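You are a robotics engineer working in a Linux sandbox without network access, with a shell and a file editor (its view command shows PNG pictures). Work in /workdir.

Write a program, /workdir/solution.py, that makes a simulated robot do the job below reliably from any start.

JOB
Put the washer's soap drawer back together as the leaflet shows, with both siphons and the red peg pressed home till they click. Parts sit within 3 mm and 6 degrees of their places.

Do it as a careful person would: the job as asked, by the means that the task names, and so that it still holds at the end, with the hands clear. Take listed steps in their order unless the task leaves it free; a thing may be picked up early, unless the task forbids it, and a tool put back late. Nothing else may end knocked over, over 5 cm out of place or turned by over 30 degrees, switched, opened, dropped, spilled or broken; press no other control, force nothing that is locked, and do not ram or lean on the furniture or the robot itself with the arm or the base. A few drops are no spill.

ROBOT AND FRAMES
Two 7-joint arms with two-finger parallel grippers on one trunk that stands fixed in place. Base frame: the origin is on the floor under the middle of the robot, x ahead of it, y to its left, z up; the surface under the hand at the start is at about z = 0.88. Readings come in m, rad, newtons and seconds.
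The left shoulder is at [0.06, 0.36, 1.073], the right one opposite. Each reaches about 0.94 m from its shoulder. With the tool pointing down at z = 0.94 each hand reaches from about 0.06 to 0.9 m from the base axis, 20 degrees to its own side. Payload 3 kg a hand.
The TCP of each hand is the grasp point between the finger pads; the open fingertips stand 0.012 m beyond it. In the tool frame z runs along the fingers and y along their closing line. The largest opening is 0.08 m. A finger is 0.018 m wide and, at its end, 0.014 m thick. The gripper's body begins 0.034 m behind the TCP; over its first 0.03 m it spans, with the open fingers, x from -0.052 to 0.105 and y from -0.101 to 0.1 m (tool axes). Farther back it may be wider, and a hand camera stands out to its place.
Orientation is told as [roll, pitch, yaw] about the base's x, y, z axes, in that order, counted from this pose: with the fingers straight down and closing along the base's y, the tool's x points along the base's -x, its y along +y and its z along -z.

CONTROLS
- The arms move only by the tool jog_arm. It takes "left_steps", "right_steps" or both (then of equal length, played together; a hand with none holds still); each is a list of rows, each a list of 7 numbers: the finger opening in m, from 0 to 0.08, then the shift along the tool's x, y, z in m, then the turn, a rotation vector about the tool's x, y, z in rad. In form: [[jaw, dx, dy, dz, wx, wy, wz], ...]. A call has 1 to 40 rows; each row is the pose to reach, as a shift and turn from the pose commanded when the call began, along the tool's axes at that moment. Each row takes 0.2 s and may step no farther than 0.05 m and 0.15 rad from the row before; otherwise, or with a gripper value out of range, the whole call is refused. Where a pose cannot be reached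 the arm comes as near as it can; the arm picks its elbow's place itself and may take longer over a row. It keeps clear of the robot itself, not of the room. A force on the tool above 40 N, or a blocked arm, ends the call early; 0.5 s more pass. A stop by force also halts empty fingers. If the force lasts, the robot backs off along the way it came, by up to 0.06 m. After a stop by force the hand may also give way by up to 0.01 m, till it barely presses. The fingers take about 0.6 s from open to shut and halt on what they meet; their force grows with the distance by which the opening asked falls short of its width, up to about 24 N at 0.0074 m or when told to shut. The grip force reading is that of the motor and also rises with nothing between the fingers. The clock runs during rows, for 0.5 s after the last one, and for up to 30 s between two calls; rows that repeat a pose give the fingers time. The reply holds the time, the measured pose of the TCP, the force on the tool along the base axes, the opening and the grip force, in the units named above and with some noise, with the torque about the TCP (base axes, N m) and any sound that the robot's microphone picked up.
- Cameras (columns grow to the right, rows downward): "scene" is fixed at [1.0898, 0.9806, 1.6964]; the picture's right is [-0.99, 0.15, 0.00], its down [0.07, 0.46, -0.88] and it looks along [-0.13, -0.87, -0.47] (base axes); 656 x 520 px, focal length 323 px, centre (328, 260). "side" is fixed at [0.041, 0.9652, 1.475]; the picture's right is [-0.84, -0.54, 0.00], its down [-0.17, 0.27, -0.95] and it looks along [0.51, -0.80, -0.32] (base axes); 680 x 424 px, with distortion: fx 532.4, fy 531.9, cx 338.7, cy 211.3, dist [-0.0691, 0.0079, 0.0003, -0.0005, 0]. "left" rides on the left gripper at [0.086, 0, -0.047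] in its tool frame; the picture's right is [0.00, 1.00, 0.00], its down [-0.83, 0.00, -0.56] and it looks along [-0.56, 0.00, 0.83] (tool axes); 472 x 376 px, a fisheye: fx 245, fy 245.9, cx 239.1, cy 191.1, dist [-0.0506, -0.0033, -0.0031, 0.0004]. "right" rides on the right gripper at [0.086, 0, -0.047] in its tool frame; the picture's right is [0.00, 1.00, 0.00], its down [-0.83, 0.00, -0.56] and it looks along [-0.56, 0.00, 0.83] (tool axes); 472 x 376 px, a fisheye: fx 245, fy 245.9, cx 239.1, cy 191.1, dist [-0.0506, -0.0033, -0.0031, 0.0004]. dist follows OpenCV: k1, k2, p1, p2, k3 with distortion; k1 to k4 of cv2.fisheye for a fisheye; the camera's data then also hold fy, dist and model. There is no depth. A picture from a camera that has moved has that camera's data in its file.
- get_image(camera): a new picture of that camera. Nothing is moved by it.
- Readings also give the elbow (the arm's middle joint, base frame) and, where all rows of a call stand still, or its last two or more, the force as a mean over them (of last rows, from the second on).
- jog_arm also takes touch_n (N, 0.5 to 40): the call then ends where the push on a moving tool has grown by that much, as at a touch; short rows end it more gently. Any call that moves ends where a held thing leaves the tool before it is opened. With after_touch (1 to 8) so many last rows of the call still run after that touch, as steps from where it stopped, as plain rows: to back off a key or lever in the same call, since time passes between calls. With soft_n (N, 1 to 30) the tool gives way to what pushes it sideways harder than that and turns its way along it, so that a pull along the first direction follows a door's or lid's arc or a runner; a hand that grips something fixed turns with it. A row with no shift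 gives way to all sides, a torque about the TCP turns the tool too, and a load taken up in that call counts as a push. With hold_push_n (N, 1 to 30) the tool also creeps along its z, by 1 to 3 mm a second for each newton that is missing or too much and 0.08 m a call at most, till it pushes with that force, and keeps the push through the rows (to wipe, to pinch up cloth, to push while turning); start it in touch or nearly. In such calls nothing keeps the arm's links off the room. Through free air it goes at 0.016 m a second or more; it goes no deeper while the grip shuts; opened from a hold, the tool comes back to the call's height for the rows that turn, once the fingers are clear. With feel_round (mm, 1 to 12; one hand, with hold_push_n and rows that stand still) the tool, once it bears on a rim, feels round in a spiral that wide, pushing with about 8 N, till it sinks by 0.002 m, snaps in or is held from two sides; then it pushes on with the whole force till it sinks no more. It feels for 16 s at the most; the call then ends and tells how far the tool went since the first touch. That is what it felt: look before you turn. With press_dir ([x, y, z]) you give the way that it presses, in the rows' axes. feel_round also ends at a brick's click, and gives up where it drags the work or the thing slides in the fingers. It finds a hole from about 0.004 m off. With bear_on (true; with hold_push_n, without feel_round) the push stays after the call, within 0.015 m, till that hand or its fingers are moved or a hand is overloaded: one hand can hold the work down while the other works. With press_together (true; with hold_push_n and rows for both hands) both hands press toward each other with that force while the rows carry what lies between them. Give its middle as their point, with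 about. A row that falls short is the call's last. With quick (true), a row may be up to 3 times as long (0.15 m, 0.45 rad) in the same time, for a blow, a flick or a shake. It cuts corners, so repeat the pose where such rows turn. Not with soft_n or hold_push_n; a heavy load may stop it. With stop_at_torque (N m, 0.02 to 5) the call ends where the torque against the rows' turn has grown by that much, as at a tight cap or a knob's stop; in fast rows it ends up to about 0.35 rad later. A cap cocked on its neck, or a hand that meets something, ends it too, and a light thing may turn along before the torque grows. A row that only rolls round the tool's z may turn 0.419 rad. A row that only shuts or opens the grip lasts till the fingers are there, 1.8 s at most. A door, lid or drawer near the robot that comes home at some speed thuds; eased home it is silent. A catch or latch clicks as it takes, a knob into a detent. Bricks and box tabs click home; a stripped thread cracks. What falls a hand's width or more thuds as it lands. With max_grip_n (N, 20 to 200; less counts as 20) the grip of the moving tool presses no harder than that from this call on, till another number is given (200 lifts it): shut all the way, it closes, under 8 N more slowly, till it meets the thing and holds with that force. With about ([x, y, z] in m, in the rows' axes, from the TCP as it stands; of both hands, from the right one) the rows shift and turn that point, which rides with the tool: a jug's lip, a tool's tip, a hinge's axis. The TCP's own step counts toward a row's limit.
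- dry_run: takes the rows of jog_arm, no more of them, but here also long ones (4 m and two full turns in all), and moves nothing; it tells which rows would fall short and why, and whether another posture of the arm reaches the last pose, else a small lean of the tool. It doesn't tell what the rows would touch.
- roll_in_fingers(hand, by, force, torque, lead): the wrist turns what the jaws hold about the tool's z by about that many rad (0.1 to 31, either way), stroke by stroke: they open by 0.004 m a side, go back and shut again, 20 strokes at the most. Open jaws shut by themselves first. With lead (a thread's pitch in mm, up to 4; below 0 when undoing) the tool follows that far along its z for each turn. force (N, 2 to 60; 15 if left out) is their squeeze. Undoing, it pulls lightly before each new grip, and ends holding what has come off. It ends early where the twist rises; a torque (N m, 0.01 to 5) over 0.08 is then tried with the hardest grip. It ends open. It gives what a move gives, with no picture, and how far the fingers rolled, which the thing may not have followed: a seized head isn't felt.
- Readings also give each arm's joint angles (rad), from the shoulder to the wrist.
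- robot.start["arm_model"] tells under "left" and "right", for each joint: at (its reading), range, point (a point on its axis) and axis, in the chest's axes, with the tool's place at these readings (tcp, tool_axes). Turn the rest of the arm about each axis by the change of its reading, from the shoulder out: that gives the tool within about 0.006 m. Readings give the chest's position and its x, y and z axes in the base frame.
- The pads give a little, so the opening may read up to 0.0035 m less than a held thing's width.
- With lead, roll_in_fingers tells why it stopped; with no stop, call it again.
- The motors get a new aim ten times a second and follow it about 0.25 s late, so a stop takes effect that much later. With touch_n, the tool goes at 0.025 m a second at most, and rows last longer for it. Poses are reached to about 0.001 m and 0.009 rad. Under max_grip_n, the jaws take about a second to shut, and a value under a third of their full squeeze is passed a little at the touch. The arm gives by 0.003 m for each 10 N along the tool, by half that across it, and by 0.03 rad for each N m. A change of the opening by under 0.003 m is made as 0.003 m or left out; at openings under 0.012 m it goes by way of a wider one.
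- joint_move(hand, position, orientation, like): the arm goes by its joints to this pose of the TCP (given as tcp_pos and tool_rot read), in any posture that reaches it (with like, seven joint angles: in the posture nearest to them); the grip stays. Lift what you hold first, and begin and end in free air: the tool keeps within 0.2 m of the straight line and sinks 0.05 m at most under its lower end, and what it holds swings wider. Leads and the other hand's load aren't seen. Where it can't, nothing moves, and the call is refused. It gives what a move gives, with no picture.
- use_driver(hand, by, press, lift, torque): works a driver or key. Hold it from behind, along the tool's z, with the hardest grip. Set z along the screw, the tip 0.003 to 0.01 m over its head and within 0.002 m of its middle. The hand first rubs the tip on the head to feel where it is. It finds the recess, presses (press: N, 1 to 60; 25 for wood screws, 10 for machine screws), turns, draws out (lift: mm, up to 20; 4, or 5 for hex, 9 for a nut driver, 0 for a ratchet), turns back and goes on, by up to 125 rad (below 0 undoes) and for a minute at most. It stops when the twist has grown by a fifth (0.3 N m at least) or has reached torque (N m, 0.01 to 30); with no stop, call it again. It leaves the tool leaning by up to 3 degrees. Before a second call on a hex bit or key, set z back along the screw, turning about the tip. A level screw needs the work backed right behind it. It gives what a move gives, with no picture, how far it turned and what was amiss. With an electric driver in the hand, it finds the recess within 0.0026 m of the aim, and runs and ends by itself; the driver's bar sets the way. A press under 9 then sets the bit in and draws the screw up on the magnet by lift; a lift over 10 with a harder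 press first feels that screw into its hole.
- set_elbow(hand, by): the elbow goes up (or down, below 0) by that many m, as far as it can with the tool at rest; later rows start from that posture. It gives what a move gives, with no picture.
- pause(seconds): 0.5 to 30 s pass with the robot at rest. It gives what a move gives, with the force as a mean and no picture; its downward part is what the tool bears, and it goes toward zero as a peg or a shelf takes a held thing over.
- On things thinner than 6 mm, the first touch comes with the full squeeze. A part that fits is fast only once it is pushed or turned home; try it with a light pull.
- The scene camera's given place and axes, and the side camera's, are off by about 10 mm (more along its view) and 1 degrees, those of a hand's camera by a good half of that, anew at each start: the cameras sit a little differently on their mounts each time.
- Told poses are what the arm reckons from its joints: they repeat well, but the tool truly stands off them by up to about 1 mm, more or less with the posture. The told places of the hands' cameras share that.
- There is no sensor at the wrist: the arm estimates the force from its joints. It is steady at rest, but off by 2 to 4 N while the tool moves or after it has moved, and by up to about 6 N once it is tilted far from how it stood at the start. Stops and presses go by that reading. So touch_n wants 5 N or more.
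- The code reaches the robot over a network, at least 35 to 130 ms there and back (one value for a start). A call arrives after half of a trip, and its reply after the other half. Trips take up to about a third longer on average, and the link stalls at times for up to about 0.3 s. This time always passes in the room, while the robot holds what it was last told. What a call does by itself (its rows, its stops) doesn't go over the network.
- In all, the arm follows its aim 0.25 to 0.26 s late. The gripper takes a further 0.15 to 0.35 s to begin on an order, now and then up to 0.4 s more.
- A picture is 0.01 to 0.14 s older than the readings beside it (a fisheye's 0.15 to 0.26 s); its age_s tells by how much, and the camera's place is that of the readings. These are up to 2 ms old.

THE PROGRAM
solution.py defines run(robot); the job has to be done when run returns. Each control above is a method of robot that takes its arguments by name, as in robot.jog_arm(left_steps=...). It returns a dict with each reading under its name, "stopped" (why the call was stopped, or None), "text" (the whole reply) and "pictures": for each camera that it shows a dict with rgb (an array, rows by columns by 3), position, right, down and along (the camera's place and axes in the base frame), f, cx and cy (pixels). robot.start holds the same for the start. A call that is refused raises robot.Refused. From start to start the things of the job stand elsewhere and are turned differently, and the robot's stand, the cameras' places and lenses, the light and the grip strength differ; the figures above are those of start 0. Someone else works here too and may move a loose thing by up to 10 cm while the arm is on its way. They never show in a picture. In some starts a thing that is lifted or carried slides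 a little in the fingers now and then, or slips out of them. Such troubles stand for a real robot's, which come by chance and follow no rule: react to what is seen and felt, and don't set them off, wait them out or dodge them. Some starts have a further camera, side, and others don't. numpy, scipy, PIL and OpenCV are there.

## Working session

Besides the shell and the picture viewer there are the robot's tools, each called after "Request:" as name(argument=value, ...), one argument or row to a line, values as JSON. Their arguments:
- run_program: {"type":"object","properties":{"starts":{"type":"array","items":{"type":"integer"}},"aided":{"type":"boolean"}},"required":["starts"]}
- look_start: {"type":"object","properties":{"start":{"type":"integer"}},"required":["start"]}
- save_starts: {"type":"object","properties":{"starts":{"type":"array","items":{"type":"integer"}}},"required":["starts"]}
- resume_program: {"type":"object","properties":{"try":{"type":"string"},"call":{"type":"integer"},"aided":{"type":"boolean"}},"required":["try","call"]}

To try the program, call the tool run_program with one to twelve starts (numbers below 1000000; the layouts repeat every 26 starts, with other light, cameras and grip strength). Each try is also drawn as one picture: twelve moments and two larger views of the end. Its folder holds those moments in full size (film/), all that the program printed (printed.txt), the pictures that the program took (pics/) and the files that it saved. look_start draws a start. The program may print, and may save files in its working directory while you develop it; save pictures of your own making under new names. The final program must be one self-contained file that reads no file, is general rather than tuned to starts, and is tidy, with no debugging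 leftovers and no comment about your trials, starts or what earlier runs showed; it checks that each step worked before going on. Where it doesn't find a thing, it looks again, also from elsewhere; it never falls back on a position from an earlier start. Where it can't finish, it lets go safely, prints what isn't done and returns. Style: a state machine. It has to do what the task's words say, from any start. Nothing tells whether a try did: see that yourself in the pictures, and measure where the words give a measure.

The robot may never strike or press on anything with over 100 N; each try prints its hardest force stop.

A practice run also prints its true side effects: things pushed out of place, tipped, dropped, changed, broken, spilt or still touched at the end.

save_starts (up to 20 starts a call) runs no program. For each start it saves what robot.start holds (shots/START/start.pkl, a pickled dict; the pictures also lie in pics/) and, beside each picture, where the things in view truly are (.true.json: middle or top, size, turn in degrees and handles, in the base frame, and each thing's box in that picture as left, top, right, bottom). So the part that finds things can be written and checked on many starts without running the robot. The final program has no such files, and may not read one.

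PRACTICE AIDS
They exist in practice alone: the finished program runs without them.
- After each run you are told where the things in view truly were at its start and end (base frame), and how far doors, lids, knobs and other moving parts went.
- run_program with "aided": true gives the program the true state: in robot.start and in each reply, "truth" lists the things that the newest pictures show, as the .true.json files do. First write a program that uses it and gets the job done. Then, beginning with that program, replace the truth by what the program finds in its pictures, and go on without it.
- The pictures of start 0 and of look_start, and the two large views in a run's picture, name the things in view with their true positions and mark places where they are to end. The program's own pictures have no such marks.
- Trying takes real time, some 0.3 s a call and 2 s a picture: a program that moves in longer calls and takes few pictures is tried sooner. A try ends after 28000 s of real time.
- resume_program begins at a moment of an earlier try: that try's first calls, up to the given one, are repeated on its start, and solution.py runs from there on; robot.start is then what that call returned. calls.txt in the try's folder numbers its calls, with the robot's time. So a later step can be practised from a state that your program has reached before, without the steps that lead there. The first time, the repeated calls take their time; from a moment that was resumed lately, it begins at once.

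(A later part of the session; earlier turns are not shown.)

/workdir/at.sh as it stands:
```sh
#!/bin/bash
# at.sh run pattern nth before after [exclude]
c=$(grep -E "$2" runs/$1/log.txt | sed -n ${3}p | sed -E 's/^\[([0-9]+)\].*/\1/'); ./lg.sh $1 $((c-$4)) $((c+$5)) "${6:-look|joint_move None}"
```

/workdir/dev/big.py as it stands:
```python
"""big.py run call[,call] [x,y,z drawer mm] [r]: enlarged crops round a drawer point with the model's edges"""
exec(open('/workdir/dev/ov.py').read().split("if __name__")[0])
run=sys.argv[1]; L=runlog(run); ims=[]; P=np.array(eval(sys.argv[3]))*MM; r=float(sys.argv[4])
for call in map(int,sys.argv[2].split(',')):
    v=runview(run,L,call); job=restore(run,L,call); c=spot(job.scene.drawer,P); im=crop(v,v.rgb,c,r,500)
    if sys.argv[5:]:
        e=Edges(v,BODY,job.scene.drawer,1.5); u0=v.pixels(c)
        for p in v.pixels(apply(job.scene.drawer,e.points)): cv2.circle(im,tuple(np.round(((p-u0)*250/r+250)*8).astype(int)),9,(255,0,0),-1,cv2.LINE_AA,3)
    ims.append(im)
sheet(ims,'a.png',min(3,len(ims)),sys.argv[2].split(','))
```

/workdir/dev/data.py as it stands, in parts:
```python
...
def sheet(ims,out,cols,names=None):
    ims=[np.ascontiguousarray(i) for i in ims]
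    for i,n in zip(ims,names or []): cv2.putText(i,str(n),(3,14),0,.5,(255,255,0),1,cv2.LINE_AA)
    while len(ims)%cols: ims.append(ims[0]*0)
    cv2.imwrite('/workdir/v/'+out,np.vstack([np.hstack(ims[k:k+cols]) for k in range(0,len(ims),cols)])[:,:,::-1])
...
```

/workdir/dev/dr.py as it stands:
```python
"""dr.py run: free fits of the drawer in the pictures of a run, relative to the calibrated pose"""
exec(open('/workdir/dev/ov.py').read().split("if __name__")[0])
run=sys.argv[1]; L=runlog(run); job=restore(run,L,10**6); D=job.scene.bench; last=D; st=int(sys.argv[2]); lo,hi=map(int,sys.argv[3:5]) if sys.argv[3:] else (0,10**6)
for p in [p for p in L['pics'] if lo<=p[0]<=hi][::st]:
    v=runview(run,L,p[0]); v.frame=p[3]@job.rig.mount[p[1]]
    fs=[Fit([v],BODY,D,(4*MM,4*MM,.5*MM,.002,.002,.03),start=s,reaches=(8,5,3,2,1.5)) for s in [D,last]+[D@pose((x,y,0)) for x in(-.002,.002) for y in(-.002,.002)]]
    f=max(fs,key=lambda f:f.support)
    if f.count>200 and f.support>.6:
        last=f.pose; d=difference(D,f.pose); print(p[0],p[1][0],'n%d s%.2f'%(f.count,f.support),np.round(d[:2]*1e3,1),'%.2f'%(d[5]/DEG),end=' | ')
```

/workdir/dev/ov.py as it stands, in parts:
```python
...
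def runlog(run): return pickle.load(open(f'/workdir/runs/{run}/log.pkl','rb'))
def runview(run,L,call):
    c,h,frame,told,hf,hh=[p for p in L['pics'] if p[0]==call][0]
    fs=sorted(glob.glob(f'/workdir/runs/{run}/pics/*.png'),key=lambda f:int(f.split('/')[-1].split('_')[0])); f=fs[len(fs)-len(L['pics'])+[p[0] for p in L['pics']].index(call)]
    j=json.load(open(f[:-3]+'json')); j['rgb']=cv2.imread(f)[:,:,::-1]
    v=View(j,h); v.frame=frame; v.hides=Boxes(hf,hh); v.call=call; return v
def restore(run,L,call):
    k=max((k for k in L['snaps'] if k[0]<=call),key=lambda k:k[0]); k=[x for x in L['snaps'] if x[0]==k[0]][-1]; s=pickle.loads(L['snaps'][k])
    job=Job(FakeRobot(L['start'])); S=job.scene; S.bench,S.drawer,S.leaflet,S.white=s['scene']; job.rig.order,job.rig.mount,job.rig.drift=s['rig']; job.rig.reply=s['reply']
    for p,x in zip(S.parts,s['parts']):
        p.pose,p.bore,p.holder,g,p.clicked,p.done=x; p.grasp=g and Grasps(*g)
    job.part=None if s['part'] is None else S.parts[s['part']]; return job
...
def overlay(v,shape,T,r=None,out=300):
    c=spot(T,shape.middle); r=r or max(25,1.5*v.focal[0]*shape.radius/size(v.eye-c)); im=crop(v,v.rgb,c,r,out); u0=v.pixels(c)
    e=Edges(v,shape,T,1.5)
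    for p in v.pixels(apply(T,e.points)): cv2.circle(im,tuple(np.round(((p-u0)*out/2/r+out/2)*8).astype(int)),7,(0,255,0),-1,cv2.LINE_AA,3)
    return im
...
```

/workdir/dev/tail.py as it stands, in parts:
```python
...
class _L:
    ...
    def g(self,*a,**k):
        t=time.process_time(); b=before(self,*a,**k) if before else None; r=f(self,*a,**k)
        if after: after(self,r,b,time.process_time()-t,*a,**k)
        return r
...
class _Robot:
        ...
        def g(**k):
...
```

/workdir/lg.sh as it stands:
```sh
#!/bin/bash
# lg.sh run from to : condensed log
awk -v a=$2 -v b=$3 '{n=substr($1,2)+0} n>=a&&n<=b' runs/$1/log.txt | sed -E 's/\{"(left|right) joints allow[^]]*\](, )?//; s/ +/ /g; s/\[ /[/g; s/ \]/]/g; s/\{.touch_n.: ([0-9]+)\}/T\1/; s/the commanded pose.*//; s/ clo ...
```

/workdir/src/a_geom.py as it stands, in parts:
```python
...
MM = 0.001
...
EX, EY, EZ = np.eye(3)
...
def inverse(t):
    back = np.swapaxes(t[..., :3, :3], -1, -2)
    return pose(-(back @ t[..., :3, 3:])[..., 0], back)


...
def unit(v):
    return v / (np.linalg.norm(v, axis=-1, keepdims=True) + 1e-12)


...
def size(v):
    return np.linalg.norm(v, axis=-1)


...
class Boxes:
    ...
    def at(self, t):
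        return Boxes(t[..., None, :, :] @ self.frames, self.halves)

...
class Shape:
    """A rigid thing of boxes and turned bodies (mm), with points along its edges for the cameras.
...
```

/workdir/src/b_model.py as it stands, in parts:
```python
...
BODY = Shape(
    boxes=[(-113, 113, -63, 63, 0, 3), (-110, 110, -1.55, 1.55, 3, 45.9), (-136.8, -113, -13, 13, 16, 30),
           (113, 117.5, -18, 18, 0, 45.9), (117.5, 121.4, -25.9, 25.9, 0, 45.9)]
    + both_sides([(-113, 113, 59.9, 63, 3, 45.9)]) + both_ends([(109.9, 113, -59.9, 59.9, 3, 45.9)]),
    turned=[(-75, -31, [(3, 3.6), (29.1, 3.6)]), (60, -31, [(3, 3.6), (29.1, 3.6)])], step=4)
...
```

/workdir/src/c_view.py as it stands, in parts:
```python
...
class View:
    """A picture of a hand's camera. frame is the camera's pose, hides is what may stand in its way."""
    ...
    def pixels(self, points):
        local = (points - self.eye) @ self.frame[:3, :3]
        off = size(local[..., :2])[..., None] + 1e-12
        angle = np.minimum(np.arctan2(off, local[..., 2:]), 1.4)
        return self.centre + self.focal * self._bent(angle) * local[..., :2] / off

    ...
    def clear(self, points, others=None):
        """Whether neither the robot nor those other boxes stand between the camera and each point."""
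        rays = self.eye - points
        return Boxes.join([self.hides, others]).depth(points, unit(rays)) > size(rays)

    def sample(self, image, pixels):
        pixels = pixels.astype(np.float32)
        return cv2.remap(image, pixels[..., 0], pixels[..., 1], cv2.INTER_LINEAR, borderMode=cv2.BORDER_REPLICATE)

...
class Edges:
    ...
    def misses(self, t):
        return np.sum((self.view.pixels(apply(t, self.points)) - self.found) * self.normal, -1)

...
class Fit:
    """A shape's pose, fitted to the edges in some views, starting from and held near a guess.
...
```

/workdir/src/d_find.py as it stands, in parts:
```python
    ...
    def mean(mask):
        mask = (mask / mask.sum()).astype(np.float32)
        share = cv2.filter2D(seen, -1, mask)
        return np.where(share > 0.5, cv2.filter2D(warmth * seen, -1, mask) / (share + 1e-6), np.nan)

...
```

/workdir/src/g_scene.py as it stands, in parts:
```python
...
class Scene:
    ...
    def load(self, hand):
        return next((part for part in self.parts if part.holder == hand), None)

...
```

View /workdir/v/a.png

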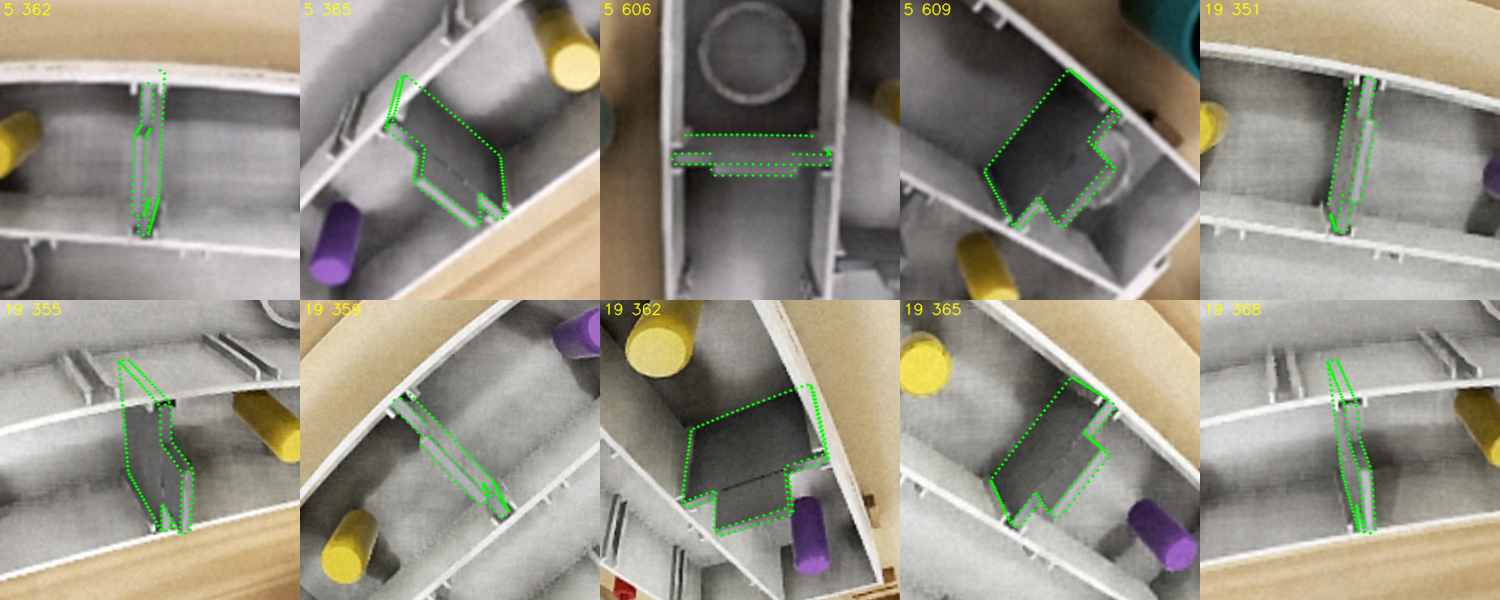

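```bash
cd /workdir && python dev/dr.py 012_start25 2 600 690; echo; ./lg.sh 012_start25 622 682 "joint_move None" | cut -c1-130; python dev/big.py 012_start25 $(python - <<'E'
import pickle
L=pickle.load(open('/workdir/runs/012_start25/log.pkl','rb')); c=[p[0] for p in L['pics'] if 525<p[0]<=679]; print(f'{c[1]},{c[-4]},{c[-1]}')
E
) "(78,31,15)" 70 1
```

```text
603 r n541 s0.71 [ 0.1 -0.4] -0.02 | 611 r n418 s0.70 [ 0.1 -0.4] 0.12 | 622 r n354 s0.82 [ 0.1 -0.2] 0.15 | 630 l n592 s0.72 [ 1.9 -0.5] -0.10 | 635 l n594 s0.65 [ 1.9 -0.5] -0.07 | 656 r n716 s0.79 [-0.2  0.1] -0.02 | 676 r n652 s0.72 [-0.1 -0.1] 0.07 | 682 r n560 s0.72 [-0.3 -0.4] 0.08 | 
[622] look r n314 s0.86 drift [0.2 -0.1 0.2] [0 0 0.1]
[622] hold merit 1.91 s0.84 1 shift [-0.1 -0.5 -0.2] [-0.4 -0.3 0.2] bore 0 err [0.8 0 0.5] tilt 1/1
[622] place_plans 11 r c0.7 lean15 w42 at[-1.7 -1 58] t0
[623] STATE insert measuring beaker
[623] watch_plans 4 l c3.3 lean75 t1
[628] look r n243 s0.81 drift [0 -0.6 -0.1] [0 -0.1 -0]
[630] look l n455 s0.90 drift [-0.5 -0.3 0.5] [0 0 -0]
[630] hold merit 1.71 s0.76 2 shift [-0.3 0.8 0.2] [0.1 -0.1 -0.2] bore 0 err [-0.2 -1.2 0.5] tilt 0/0
[631] jog r 7 [0 9.7 0 33.5] T8 F [-1.4 1 -0.5] w41.0 g28 z110.9 
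[633] look r n226 s0.84 drift [-0.1 -0.5 -0] [0 0 -0]
[635] look l n427 s0.90 drift [-0.6 -0.3 0.6] [0 0 -0]
[635] hold merit 1.65 s0.73 2 shift [0.1 0 0.1] [-0.1 0.1 -0.1] bore 0 err [0.1 -1.1 0.5] tilt 0/0
[636] jog r 1 [0 -0.6 -0.4 0.2] F [0.2 0.3 0] w41.0 g29 z111.1 
[637] jog r 1 [0 0.1 0.4 -0.1] F [0.1 0.2 0.6] w41.0 g29 z111.0 
[638] jog r 16 [0 10 0.6 37.5] T8 F [-1.1 0.7 -1.1] w41.0 g29 z71.8 
[639] jog r 1 [0 -0.2 -0.3 -0.4] T8 F [-0.3 -0.2 -0.9] w41.0 g29 z73.1 
[640] jog r 7 [0 2.9 -0.1 10] T8 F [-1.6 -0.9 5.8] w41.0 g29 z65.3 
[641] jog r 1 [49.9 0 0 0] F [-0.2 0.5 0.8] w49.9 g0 z65.3 
[643] jog r 14 [49.9 0 0 -55] F [1.6 -1.1 -2.1] w49.9 g0 z115.6 
[644] jog r 1 [49.9 -1 0.3 -2.7] F [0.6 -0.7 -3.5] w49.9 g0 z118.3 
[644] STATE verify measuring beaker
[648] jog r 1 [80 0 0 0] F [-0.1 0 -1.9] w79.8 g0 z118.4 
[652] look r n446 s0.85 drift [0.4 -0.5 -0.3] [0.1 -0.1 0.1]
[656] look r n598 s0.88 drift [-0.2 0 -0.3] [0 0.1 -0]
[656] seated True [0.3 -3.3 3] [-5.4 3.6 0.4] err [-0.6 -0.8 0.4] tilt 6/6
[656] STATE press measuring beaker
[656] press_plans 86 r c0.1 lean0 t1
[657] jog r 1 [0 0 0 0] F [0.5 0.7 -1.7] w0.0 g23 z155.0 
[661] look r n516 s0.89 drift [-0.1 0.2 -0.1] [0 0 0]
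[662] jog r 17 [0 -0.4 -0.6 48.4] T8 F [-1.2 -0.1 -1] w0.0 g22 z77.0 
[663] jog r 3 [0 0 0 3] F [0.1 -0.9 0.8] w0.0 g23 z74.5 
[664] jog r 2 [0 0 0 2] F [-0.2 -1.5 4.8] w0.0 g23 z74.2 
[665] jog r 1 [0 0 0 1] F [-1.9 -0.6 5.1] w0.0 g23 z73.9 
[666] jog r 1 [0 0 0 1] F [-2.6 -0.6 6.7] w0.0 g23 z73.8 
[667] jog r 1 [0 0 0 1] F [-3 -0.7 8.4] w0.0 g22 z73.7 
[668] jog r 1 [0 0 0 1] F [-3 -0.6 8.3] w0.0 g23 z73.7 
[669] jog r 1 [0 0 0 1] F [-3.3 -0.3 10.1] w0.0 g23 z73.7 
[670] jog r 9 [0 1.1 1.4 -51.2] F [-0.1 -0.3 -2.4] w0.0 g23 z117.3 
[671] jog r 2 [0 -0.4 -0.9 -7.6] F [1.3 0.1 -1.3] w0.0 g23 z125.4 
[671] STATE verify measuring beaker
[672] jog r 1 [80 0 0 0] F [0.1 -1 -1.1] w79.5 g0 z125.2 
[676] look r n515 s0.84 drift [0.1 0.2 0.4] [0 0 0]
[679] look r n469 s0.98 drift [-0.6 -0.3 -0] [0 0.1 0.1]
[679] seated True [-0.1 0.5 2.5] [1.4 4.5 -0.7] err [0 -0.9 -0] tilt 5/6
[679] STATE choose measuring beaker
[679] STATE inspect softener cover
[682] look r n492 s0.80 drift [0.7 0 -0.1] [0 -0.1 0.1]
```

View /workdir/v/a.png

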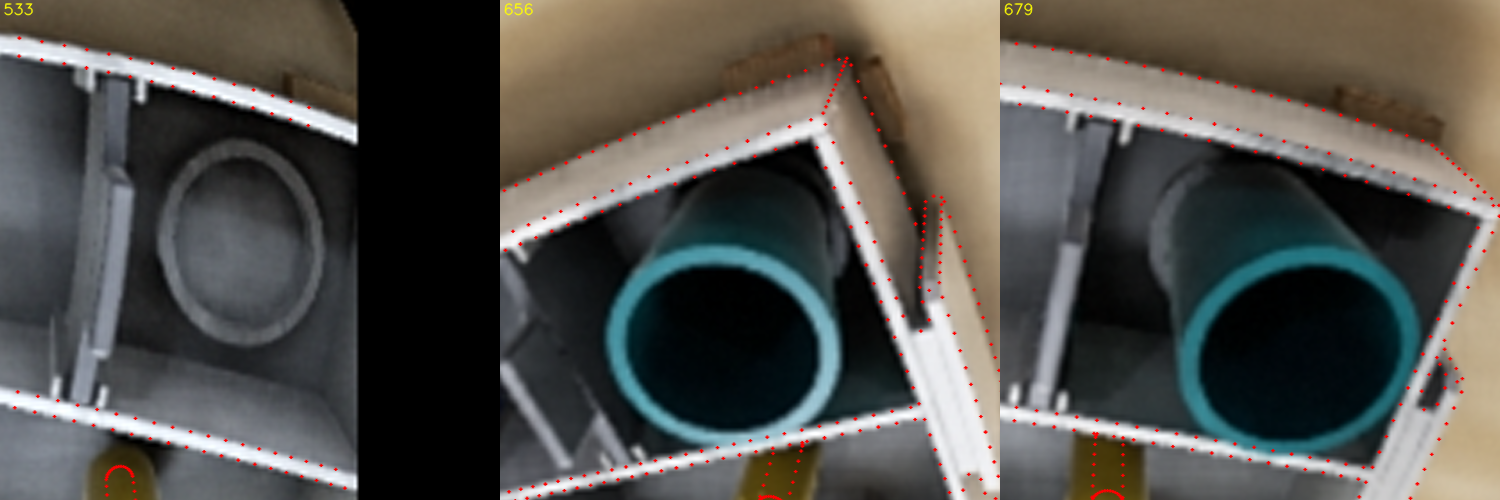

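```bash
cd /workdir && cat > dev/ring.py <<'E'
exec(open('/workdir/dev/ov.py').read().split("if __name__")[0])
V=[]
for run,hi in (('012_start25',600),('012_start19',700),('012_start5',700)):
    L=runlog(run); job=restore(run,L,100); D=job.scene.drawer
    for p in L['pics']:
        if p[0]<hi:
            v=View.__new__(View); e=inverse(D)@p[2]; w=e[:3,3]-(.078,.031,.005)
            if size(w)<.24 and unit(w)[2]>.9 and -unit(w)@e[:3,2]>.8:
                v=runview(run,L,p[0]); f=Fit([v],BODY,D,(2*MM,)*3+(.005,)*3,about=v.frame,reaches=(4,3,2,1.5))
                if f.support>.75: v.frame=inverse(f.pose)@v.frame; v.hides=v.hides.at(inverse(f.pose)); V.append(v)
print(len(V))
# radial brightness profile about the ring's centre for several heights
r=np.arange(14,24,.25); a=np.arange(72)*math.pi/36
for z in (5,6,7,8,9,10):
    prof=0;n=0
    for v in V:
        P=np.stack([78+np.outer(r,np.cos(a)),31+np.outer(r,np.sin(a)),np.full((len(r),72),z)],-1)*MM
        ok=v.clear(P[len(r)//2]+2*MM*EZ,BODY.solid); b=v.sample(v.smooth,v.pixels(P)).mean(-1); b=b/b.mean(0); prof=prof+b[:,ok].sum(1); n+=ok.sum()
    prof/=n; g=np.gradient(prof); print(z,'inner',r[g.argmax()],'outer',r[g.argmin()],'sharp %.4f'%(g.max()-g.min()))
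E
python dev/ring.py; python dev/big.py 012_start25 533,656 "(40,8,40)" 30
```

```text
13
5 inner 18.5 outer 22.25 sharp 0.0795
6 inner 18.5 outer 22.0 sharp 0.0942
7 inner 18.5 outer 22.0 sharp 0.1089
8 inner 18.5 outer 22.0 sharp 0.1241
9 inner 18.5 outer 21.75 sharp 0.1390
10 inner 18.5 outer 21.75 sharp 0.1488
```

View /workdir/v/a.png

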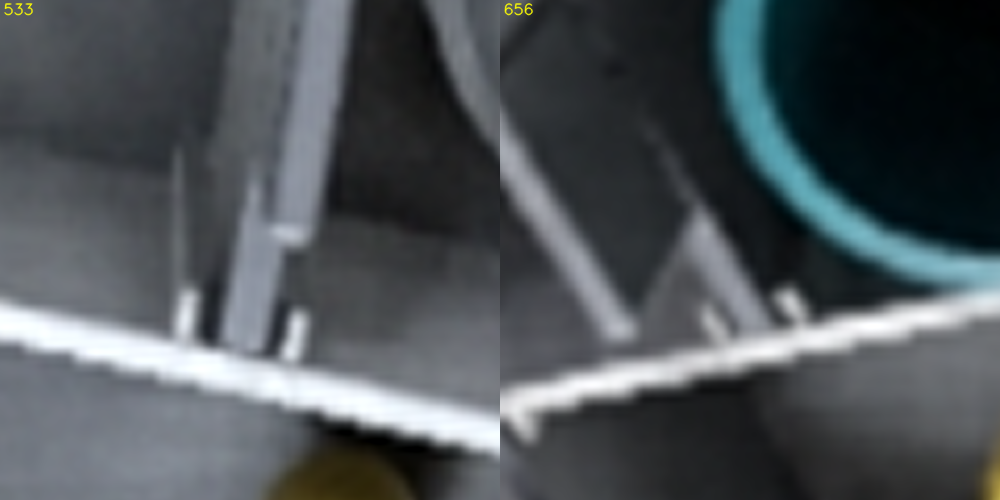

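```bash
cd /workdir && sed -i 's/for z in (5,6,7,8,9,10):/for z in (9,10,11,12,13,14,16):/' dev/ring.py && python dev/ring.py; for r in 012_start5 012_start19 012_start10 011_start5; do grep -A14 "STATE insert measuring" runs/$r/log.txt >/dev/null; c=$(grep "STATE verify measuring" runs/$r/log.txt | head -1 | sed -E 's/^\[([0-9]+)\].*/\1/'); echo $r; ./lg.sh $r $((c-10)) $((c+12)) "look|joint_move" | cut -c1-120 | grep -v STATE; done
```

```text
13
9 inner 18.5 outer 21.75 sharp 0.1390
10 inner 18.5 outer 21.75 sharp 0.1488
11 inner 18.25 outer 21.5 sharp 0.1538
12 inner 18.25 outer 21.5 sharp 0.1479
13 inner 18.0 outer 21.25 sharp 0.1369
14 inner 17.75 outer 21.0 sharp 0.1206
16 inner 17.25 outer 21.0 sharp 0.0894
012_start5
[762] hold merit 1.77 s0.79 2 shift [0.1 0 0.3] [-0.4 -0.2 -0] bore 0 err [1.5 -1.8 0.1] tilt 0/0
[763] jog r 1 [0 -0.1 0.2 -0.2] F [1.2 0.6 -0.7] w39.9 g31 z108.2 
[764] jog r 16 [0 0.4 2 39.5] T8 F [1 -0.3 1.5] w39.9 g31 z68.6 
[765] jog r 1 [0 0.7 0 -0.1] T8 F [0.5 0 0.7] w39.9 g31 z68.3 
[766] jog r 7 [0 -0.6 0.7 9.1] T8 F [1.6 0 0.5] w39.9 g31 z59.6 
[767] jog r 1 [49.9 0 0 0] F [1.2 -0.1 0.2] w50.2 g0 z59.5 
[769] jog r 14 [49.9 0 0 -55] F [2 0.4 -0.4] w50.2 g0 z114.2 
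[772] jog r 1 [80 0 0 0] F [1.5 0.3 0.3] w79.9 g0 z114.0 
[781] seated True [1.4 -0.6 1.1] [-0.6 -1.3 -0.4] err [1.2 -2.5 0.4] tilt 1/0
012_start19
[807] hold merit 1.73 s0.77 2 shift [-0.5 -0.1 0.3] [0.2 0.1 -0.1] bore 0 err [-1.3 -0.5 -0.5] tilt 0/0
[808] jog r 1 [0 0.4 0 0.1] F [-0.2 1 -0.4] w41.0 g22 z107.8 
[809] jog r 1 [0 -0.1 0.3 0.1] F [-0.5 1.1 -0.2] w41.0 g23 z107.3 
[810] jog r 16 [0 0.2 -0.5 38.6] T8 F [-0.9 0.2 0.5] w41.0 g23 z68.6 
[811] jog r 1 [0 0.3 0.3 -0.1] T8 F [-0.6 0.2 0.4] w41.0 g23 z68.7 
[812] jog r 7 [0 -0.8 -0.5 9.5] T8 F [-1.3 0.5 4] w41.0 g23 z61.2 
[813] jog r 1 [49.9 0 0 0] F [-1 1.4 0.6] w50.0 g0 z59.0 
[815] jog r 14 [49.9 0 0 -55] F [-1 0.5 -0.6] w50.0 g0 z114.1 
[818] jog r 1 [80 0 0 0] F [-0.8 0.9 1] w80.0 g0 z114.3 
[825] seated True [-0.2 0.6 1.1] [0.5 0 1.9] err [-1.3 -0.5 0.5] tilt 1/0
012_start10
[942] hold merit 1.64 s0.72 2 shift [0.2 0.1 -0] [-0.3 0 -0] bore 0 err [-0.2 -2.1 0.6] tilt 0/1
[943] jog r 1 [0 0 -0.2 0.4] F [-0.6 -0.3 1.7] w40.6 g25 z107.2 
[944] jog r 16 [0 0.4 -0.1 38.3] T8 F [-0.7 1 3] w40.6 g25 z69.4 
[945] jog r 1 [0 0.6 0.6 0.5] T8 F [-0.5 1.3 2.8] w40.6 g25 z68.7 
[946] jog r 1 [0 -0.3 0.1 -0.2] T8 F [-2 0.2 2.5] w40.6 g25 z68.2 
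[947] jog r 6 [0 -0.4 -0.3 8.8] T8 F [-3.5 -1.5 5.7] w40.6 g25 z62.4 
[948] jog r 3 [0 0.1 0.3 3] T8 F [-4.6 -2.9 11.3] w40.6 g25 z62.3 
[949] jog r 1 [49.9 0 0 0] F [-0.9 0 2.6] w50.5 g0 z62.2 
[951] jog r 14 [49.9 0 0 -55] F [-1.1 -1.1 -1.1] w50.5 g0 z112.1 
[952] jog r 2 [49.9 0.9 0 -5.2] F [-2.1 0.8 1.6] w50.5 g0 z117.1 
[955] jog r 1 [80 0 0 0] F [-0.4 0.2 1.9] w79.5 g0 z117.2 
[963] seated True [-2.3 1.5 3.2] [5.1 4.7 0.5] err [1.1 -0.1 0.2] tilt 7/6
[963] press_plans 83 r c0.1 lean0 t1
[964] jog r 1 [0 0 0 0] F [-2.3 0.6 3.1] w0.0 g20 z152.5 
011_start5
[632] jog r 12 [0 -0.7 -0.5 -33.7] F [0.5 0.4 -0.1] w40.6 z105.4
[636] hold merit 1.66 2 shift [0.2 0.1 -0.1] [-0.1 -0.1 0.1] bore 0 err [0.9 0.1 -0.2] tilt 1/1
[637] jog r 1 [0 0.4 0 -0.5] F [1.8 1 -0.8] w40.6 z106.5
[638] jog r 16 [0 0.7 -0.2 39.5] T8 F [0.1 0.7 0.7] w40.6 z66.5
[639] jog r 7 [0 0.1 0.5 9] T8 F [1.8 1.6 -1.2] w40.6 z58.4
[640] jog r 1 [49.9 0 0 0] F [1.7 1.7 -0.9] w49.5 z58.5
[642] jog r 14 [49.9 0 0 -55] F [0.9 0.2 -1.6] w49.5 z112.7
[645] jog r 1 [80 0 0 0] F [1.5 0.3 -1] w79.5 z112.9
[653] seated False [1.1 0.3 -2.6] [0.3 -0.3 -3.2] err [0.5 -0.8 0.6] tilt 1/0
[653] SETBACK it does not sit in its place
```

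```bash
cd /workdir && ./at.sh 012_start5 "STATE press release" 1 45 28 "look|joint_move|confirm" | cut -c1-120; for r in 012_start5 012_start19 012_start25 012_start0 012_start10 011_start5; do grep -B1 "snap" runs/$r/log.txt | sed -E 's/.*F (\[[^]]*\]).* (z[0-9.]+)(.*)/\1 \2/' | tr '\n' ' '; echo; done
```

```text
[934] jog l 9 [30 -2.1 0.3 40.9] T8 F [-1.9 -3.2 3.6] w29.7 g0 z124.3 
[937] jog l 3 [30 -1.5 -0.6 3.9] T8 F [-1.6 -3.9 2.1] w29.7 g0 z122.1 
[938] jog l 9 [30 0.2 -0.1 16.4] T8 F [-2.8 -3.7 2.3] w29.7 g0 z120.2 
[939] jog l 1 [0 0 0 0] F [-2.7 -2.9 2.2] w18.2 g31 z120.3 
[941] jog r 1 [14.5 0 0 0] F [-2 0.3 1.2] w14.5 g0 z120.9 
[943] jog r 11 [14.5 0 0 -55] F [-3.8 1.3 1.7] w14.5 g0 z132.6 
[943] STATE hold release peg
[945] hold merit 1.70 s0.61 1 shift [-0.2 0.1 -0.1] [-0.2 -0.2 0] bore 0 err [0 -1 -0.6] tilt 83/88
[947] place_plans 2 l c0.6 lean0 w18 at[-0.2 -0.1 25.6] t0
[951] go 2 l c0.6 lean0 w18 at[-0.2 -0.1 25.6] t4
[951] STATE insert release peg
[951] watch_plans 71 r c3.1 lean64 t2
[958] hold merit 1.52 s0.54 2 shift [-0.4 -0.5 0.7] [-0.2 0.5 0] bore 0 err [1.8 -2.7 -1] tilt 1/5
[959] jog l 7 [0 2.1 -1.4 34] T8 F [-0.1 -0.9 0.9] w17.8 g31 z78.5 
[963] hold merit 1.45 s0.50 2 shift [1.2 0.5 -1.5] [0.2 2.2 -0] bore 0 err [1.4 -1 0.5] tilt 2/5
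[964] jog l 3 [0 -1.5 -0.1 1.5] F [0.7 -1.3 1.1] w17.8 g31 z78.4 
[965] jog l 1 [0 0.2 -0.2 1] F [0 1 1.8] w17.8 g30 z76.8 
[966] jog l 1 [0 -0.1 0.1 -0.5] F [0 0.3 1.4] w17.8 g31 z76.6 
[970] hold merit 1.47 s0.52 2 shift [-0.2 -0.1 0.1] [0 0.3 0] bore 0 err [2 -0.9 0.2] tilt 1/2
[971] jog l 1 [0 0.1 0.3 -0.9] F [-1.1 -0.4 1.7] w17.8 g31 z78.4 
[972] jog l 9 [0 1.5 0.1 20.9] T8 F [-0.4 -0.3 -0.2] w17.8 g31 z57.0 
[973] jog l 1 [0 -0.1 -0.1 -0.5] T8 F [-0.6 -0.5 -0.6] w17.8 g31 z57.8 
[974] jog l 8 [0 0.4 0 11.3] T8 F [-2.4 0.5 5.7] w17.8 g31 z49.5 
[975] jog l 3 [0 -0.1 -0.2 3.1] T8 F [-1.1 1.3 8.7] w17.8 g31 z48.5 
[976] jog l 1 [26 0 0 0] F [-0.9 -0.7 1.3] w25.7 g0 z48.5 
[978] jog l 14 [26 0 0 -55] F [-1.1 0 -0.2] w25.7 g0 z98.3 
[979] jog l 2 [26 0.7 0.5 -5.2] F [-1.2 -0.3 -1] w25.7 g0 z103.0 
[979] STATE press release peg
[979] press_plans 111 l c0.0 lean0 t1
[983] jog l 1 [0 0 0 0] F [-1.9 -1.4 0.2] w0.0 g24 z102.9 
[988] jog l 15 [0 1.1 -1.8 43.7] T8 F [-0.8 0 0.5] w0.0 g25 z74.9 
[989] jog l 5 [0 0 0 5] F [-0.5 -0.4 3.3] w0.0 g24 z70.8 
[990] jog l 5 [0 0 0 5] F [-2.8 1.1 10.4] w0.0 g24 z70.2 
[991] jog l 5 [0 0 0 5] F [-2.2 1.6 13.8] w0.0 g24 z67.4 
[992] jog l 5 [0 0 0 5] F [-3.3 4.4 19] w0.0 g24 z65.5 {'heard': 'snap'}
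[993] jog l 3 [0 0 0 3] F [-4.6 4.8 22.5] w0.0 g24 z65.5 
[994] jog l 2 [0 0 0 2] F [-5.6 5.4 25.7] w0.0 g24 z65.4 
[995] jog l 1 [0 0 0 1] F [-6.2 5.7 27.4] w0.0 g24 z65.4 
[996] jog l 1 [0 0 0 1] F [-6.8 6.1 29] w0.0 g24 z65.4 
[997] jog l 1 [0 0 0 1] F [-7.3 6.4 30.6] w0.0 g24 z65.4 
[998] jog l 9 [0 -0.5 0.1 -53.5] F [1.6 -0.7 -1.2] w0.0 g24 z100.8 
[999] jog l 4 [0 0.6 -0.1 -18.1] F [-1 -1.8 -1.3] w0.0 g24 z118.5 
[999] STATE verify release peg
[1000] jog l 1 [80 0 0 0] F [-1 -1.8 -1.4] w79.5 g0 z118.2 
[-1.1 -1.1 17.1] z56.9 [-5.1 -3.8 21.1] z56.1 -- [-2.  -0.4 14. ] z56.8 [-6.6 -2.9 22.9] z56.0 -- [-2.2  1.6 13.8] z67.4 [-3.3  4.4 19. ] z65.5 
[-3.5 -0.4 16.2] z57.0 [-7.6 -1.8 22.7] z56.1 -- [-1.3  0.7  8. ] z57.1 [-5.5  0.6 15.8] z56.3 
[-1.7  0.3 13.2] z57.7 [-5.   2.6 20.6] z56.9 -- [-2.4 -2.4 18. ] z56.9 [-4.3 -3.4 20. ] z56.3 
[-1.3 -0.6  7.2] z57.4 [-2.7  2.4 14.8] z56.3 -- [-4.  -2.4 14.2] z57.3 [-6.7 -3.9 21.4] z56.1 

[ 0.9  0.6 -0.3] z67.8 [-7.1 -2.5 23.6] z56.2 -- [ 2.1 -0.3  0. ] z67.8 [-4.  -2.5 23.8] z55.9 
```

```bash
cd /workdir && cat > dev/pegfit.py <<'E'
exec(open('/workdir/dev/ov.py').read().split("if __name__")[0])
sets=[]
for run in ('012_start5','012_start19','012_start25','012_start10'):
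    L=runlog(run)
    for e in L['ev']:
        if e['name']=='release peg' and e['pose'] is not None and (e['kind']=='search' and len(e['views'])<=4 or e['kind']=='hold' and len(e['views'])==2):
            sets.append(([runview(run,L,c) for c,h,f in e['views']],e['pose']))
print(len(sets))
def score(sl,sr,hr,ln):
    sh=Shape(turned=[(0,0,[(0,sr),(sl,sr),(sl,hr),(ln,hr)])]); t=0
    for V,T in sets[:8]:
        f=Fit(V,sh,T,(3*MM,)*3+(.1,)*3,reaches=(3,2,1.5)); t+=np.mean(np.concatenate([np.exp(-e.misses(f.pose)**2/.3)*(e.weight>.3) for e in f.edges]))
    return t/len(sets[:8])
p=[13,2.8,8.9,35]; best=score(*p); print(best)
for st in (1,1,.5,.25):
    for k,m in enumerate((1,.3,.3,1)):
        for s in (1,-1):
            while True:
                q=list(p); q[k]+=s*st*m; v=score(*q)
                if v<=best: break
                p,best=q,v
    print(np.round(p,2),best)
sh=Shape(turned=[(0,0,[(0,p[1]),(p[0],p[1]),(p[0],p[2]),(p[3],p[2])])]); ims=[]
for V,T in sets[:5]:
    f=Fit(V,sh,T,(3*MM,)*3+(.1,)*3,reaches=(3,2,1.5)); ims+=[overlay(v,sh,f.pose) for v in V[-2:]]
sheet(ims,'a.png',5)
E
python dev/pegfit.py
```

```text
8
0.32767498103793313
[12.   2.2  8.9 36. ] 0.35547606671143606
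[12.   2.2  8.9 36. ] 0.35547606671143606
[12.    2.2   8.75 36.  ] 0.35625337367104204
[12.25  2.2   8.75 36.25] 0.36584579581698323
```

View /workdir/v/a.png

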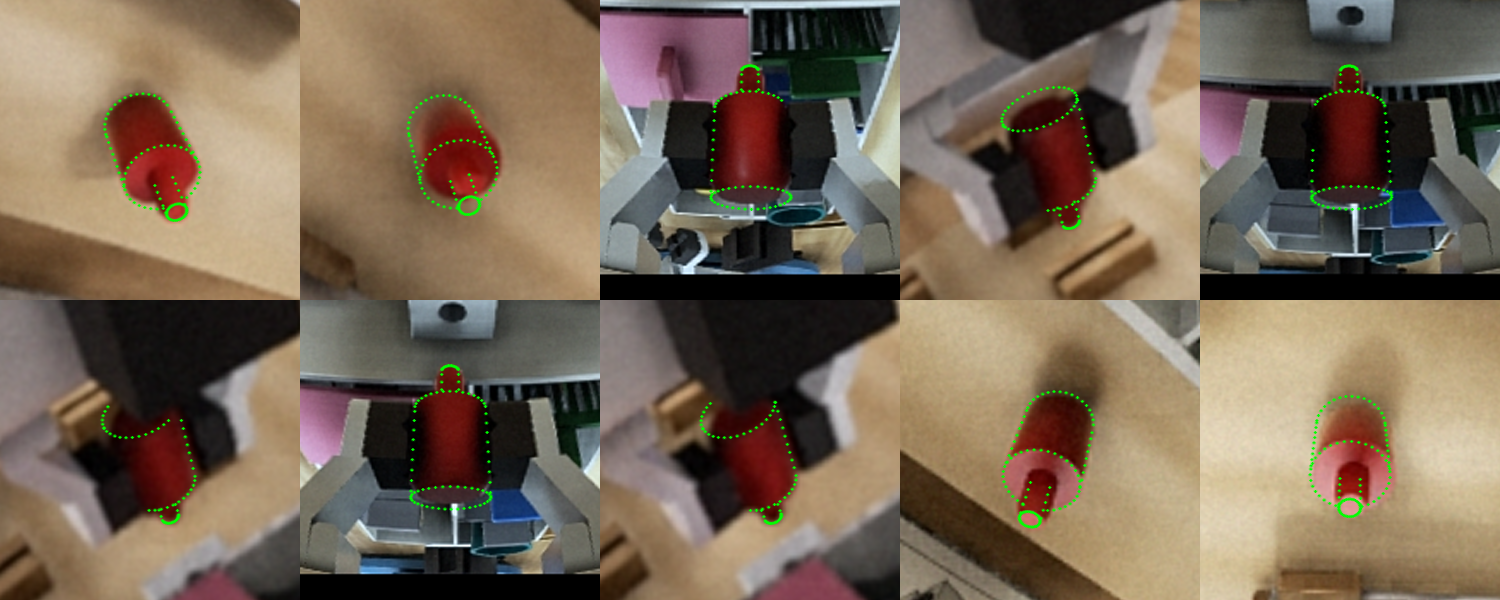

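```bash
cd /workdir && python - <<'E'
s=open('dev/pegfit.py').read()
s=s.replace("def score(sl,sr,hr,ln):\n    sh=Shape(turned=[(0,0,[(0,sr),(sl,sr),(sl,hr),(ln,hr)])])","def mk(rt,c,sl,sr,hr,c2,hr2): return Shape(turned=[(0,0,[(0,rt),(c,sr),(sl,sr),(sl,hr),(35-c2,hr),(35,hr2)])])\ndef score(*p):\n    sh=mk(*p)")
s=s.replace("p=[13,2.8,8.9,35]","p=[2.3,2,12,3.5,8.9,1.5,7.6]").replace("(1,.3,.3,1)","(.3,.5,1,.3,.2,.5,.4)").replace("sh=Shape(turned=[(0,0,[(0,p[1]),(p[0],p[1]),(p[0],p[2]),(p[3],p[2])])])","sh=mk(*p)").replace("(1,1,.5,.25)","(1,1,.5)")
open('dev/pegfit.py','w').write(s)
E
python dev/pegfit.py
```

```text
8
0.44027332006319764
[ 2.3  3.  12.   3.5  8.9  3.5  7.2] 0.4917297084230462
[ 2.3  2.5 12.   3.5  8.9  3.5  7.2] 0.49334400700494996
[ 2.15  2.5  12.    3.5   8.9   3.5   7.2 ] 0.49588113962053837
```

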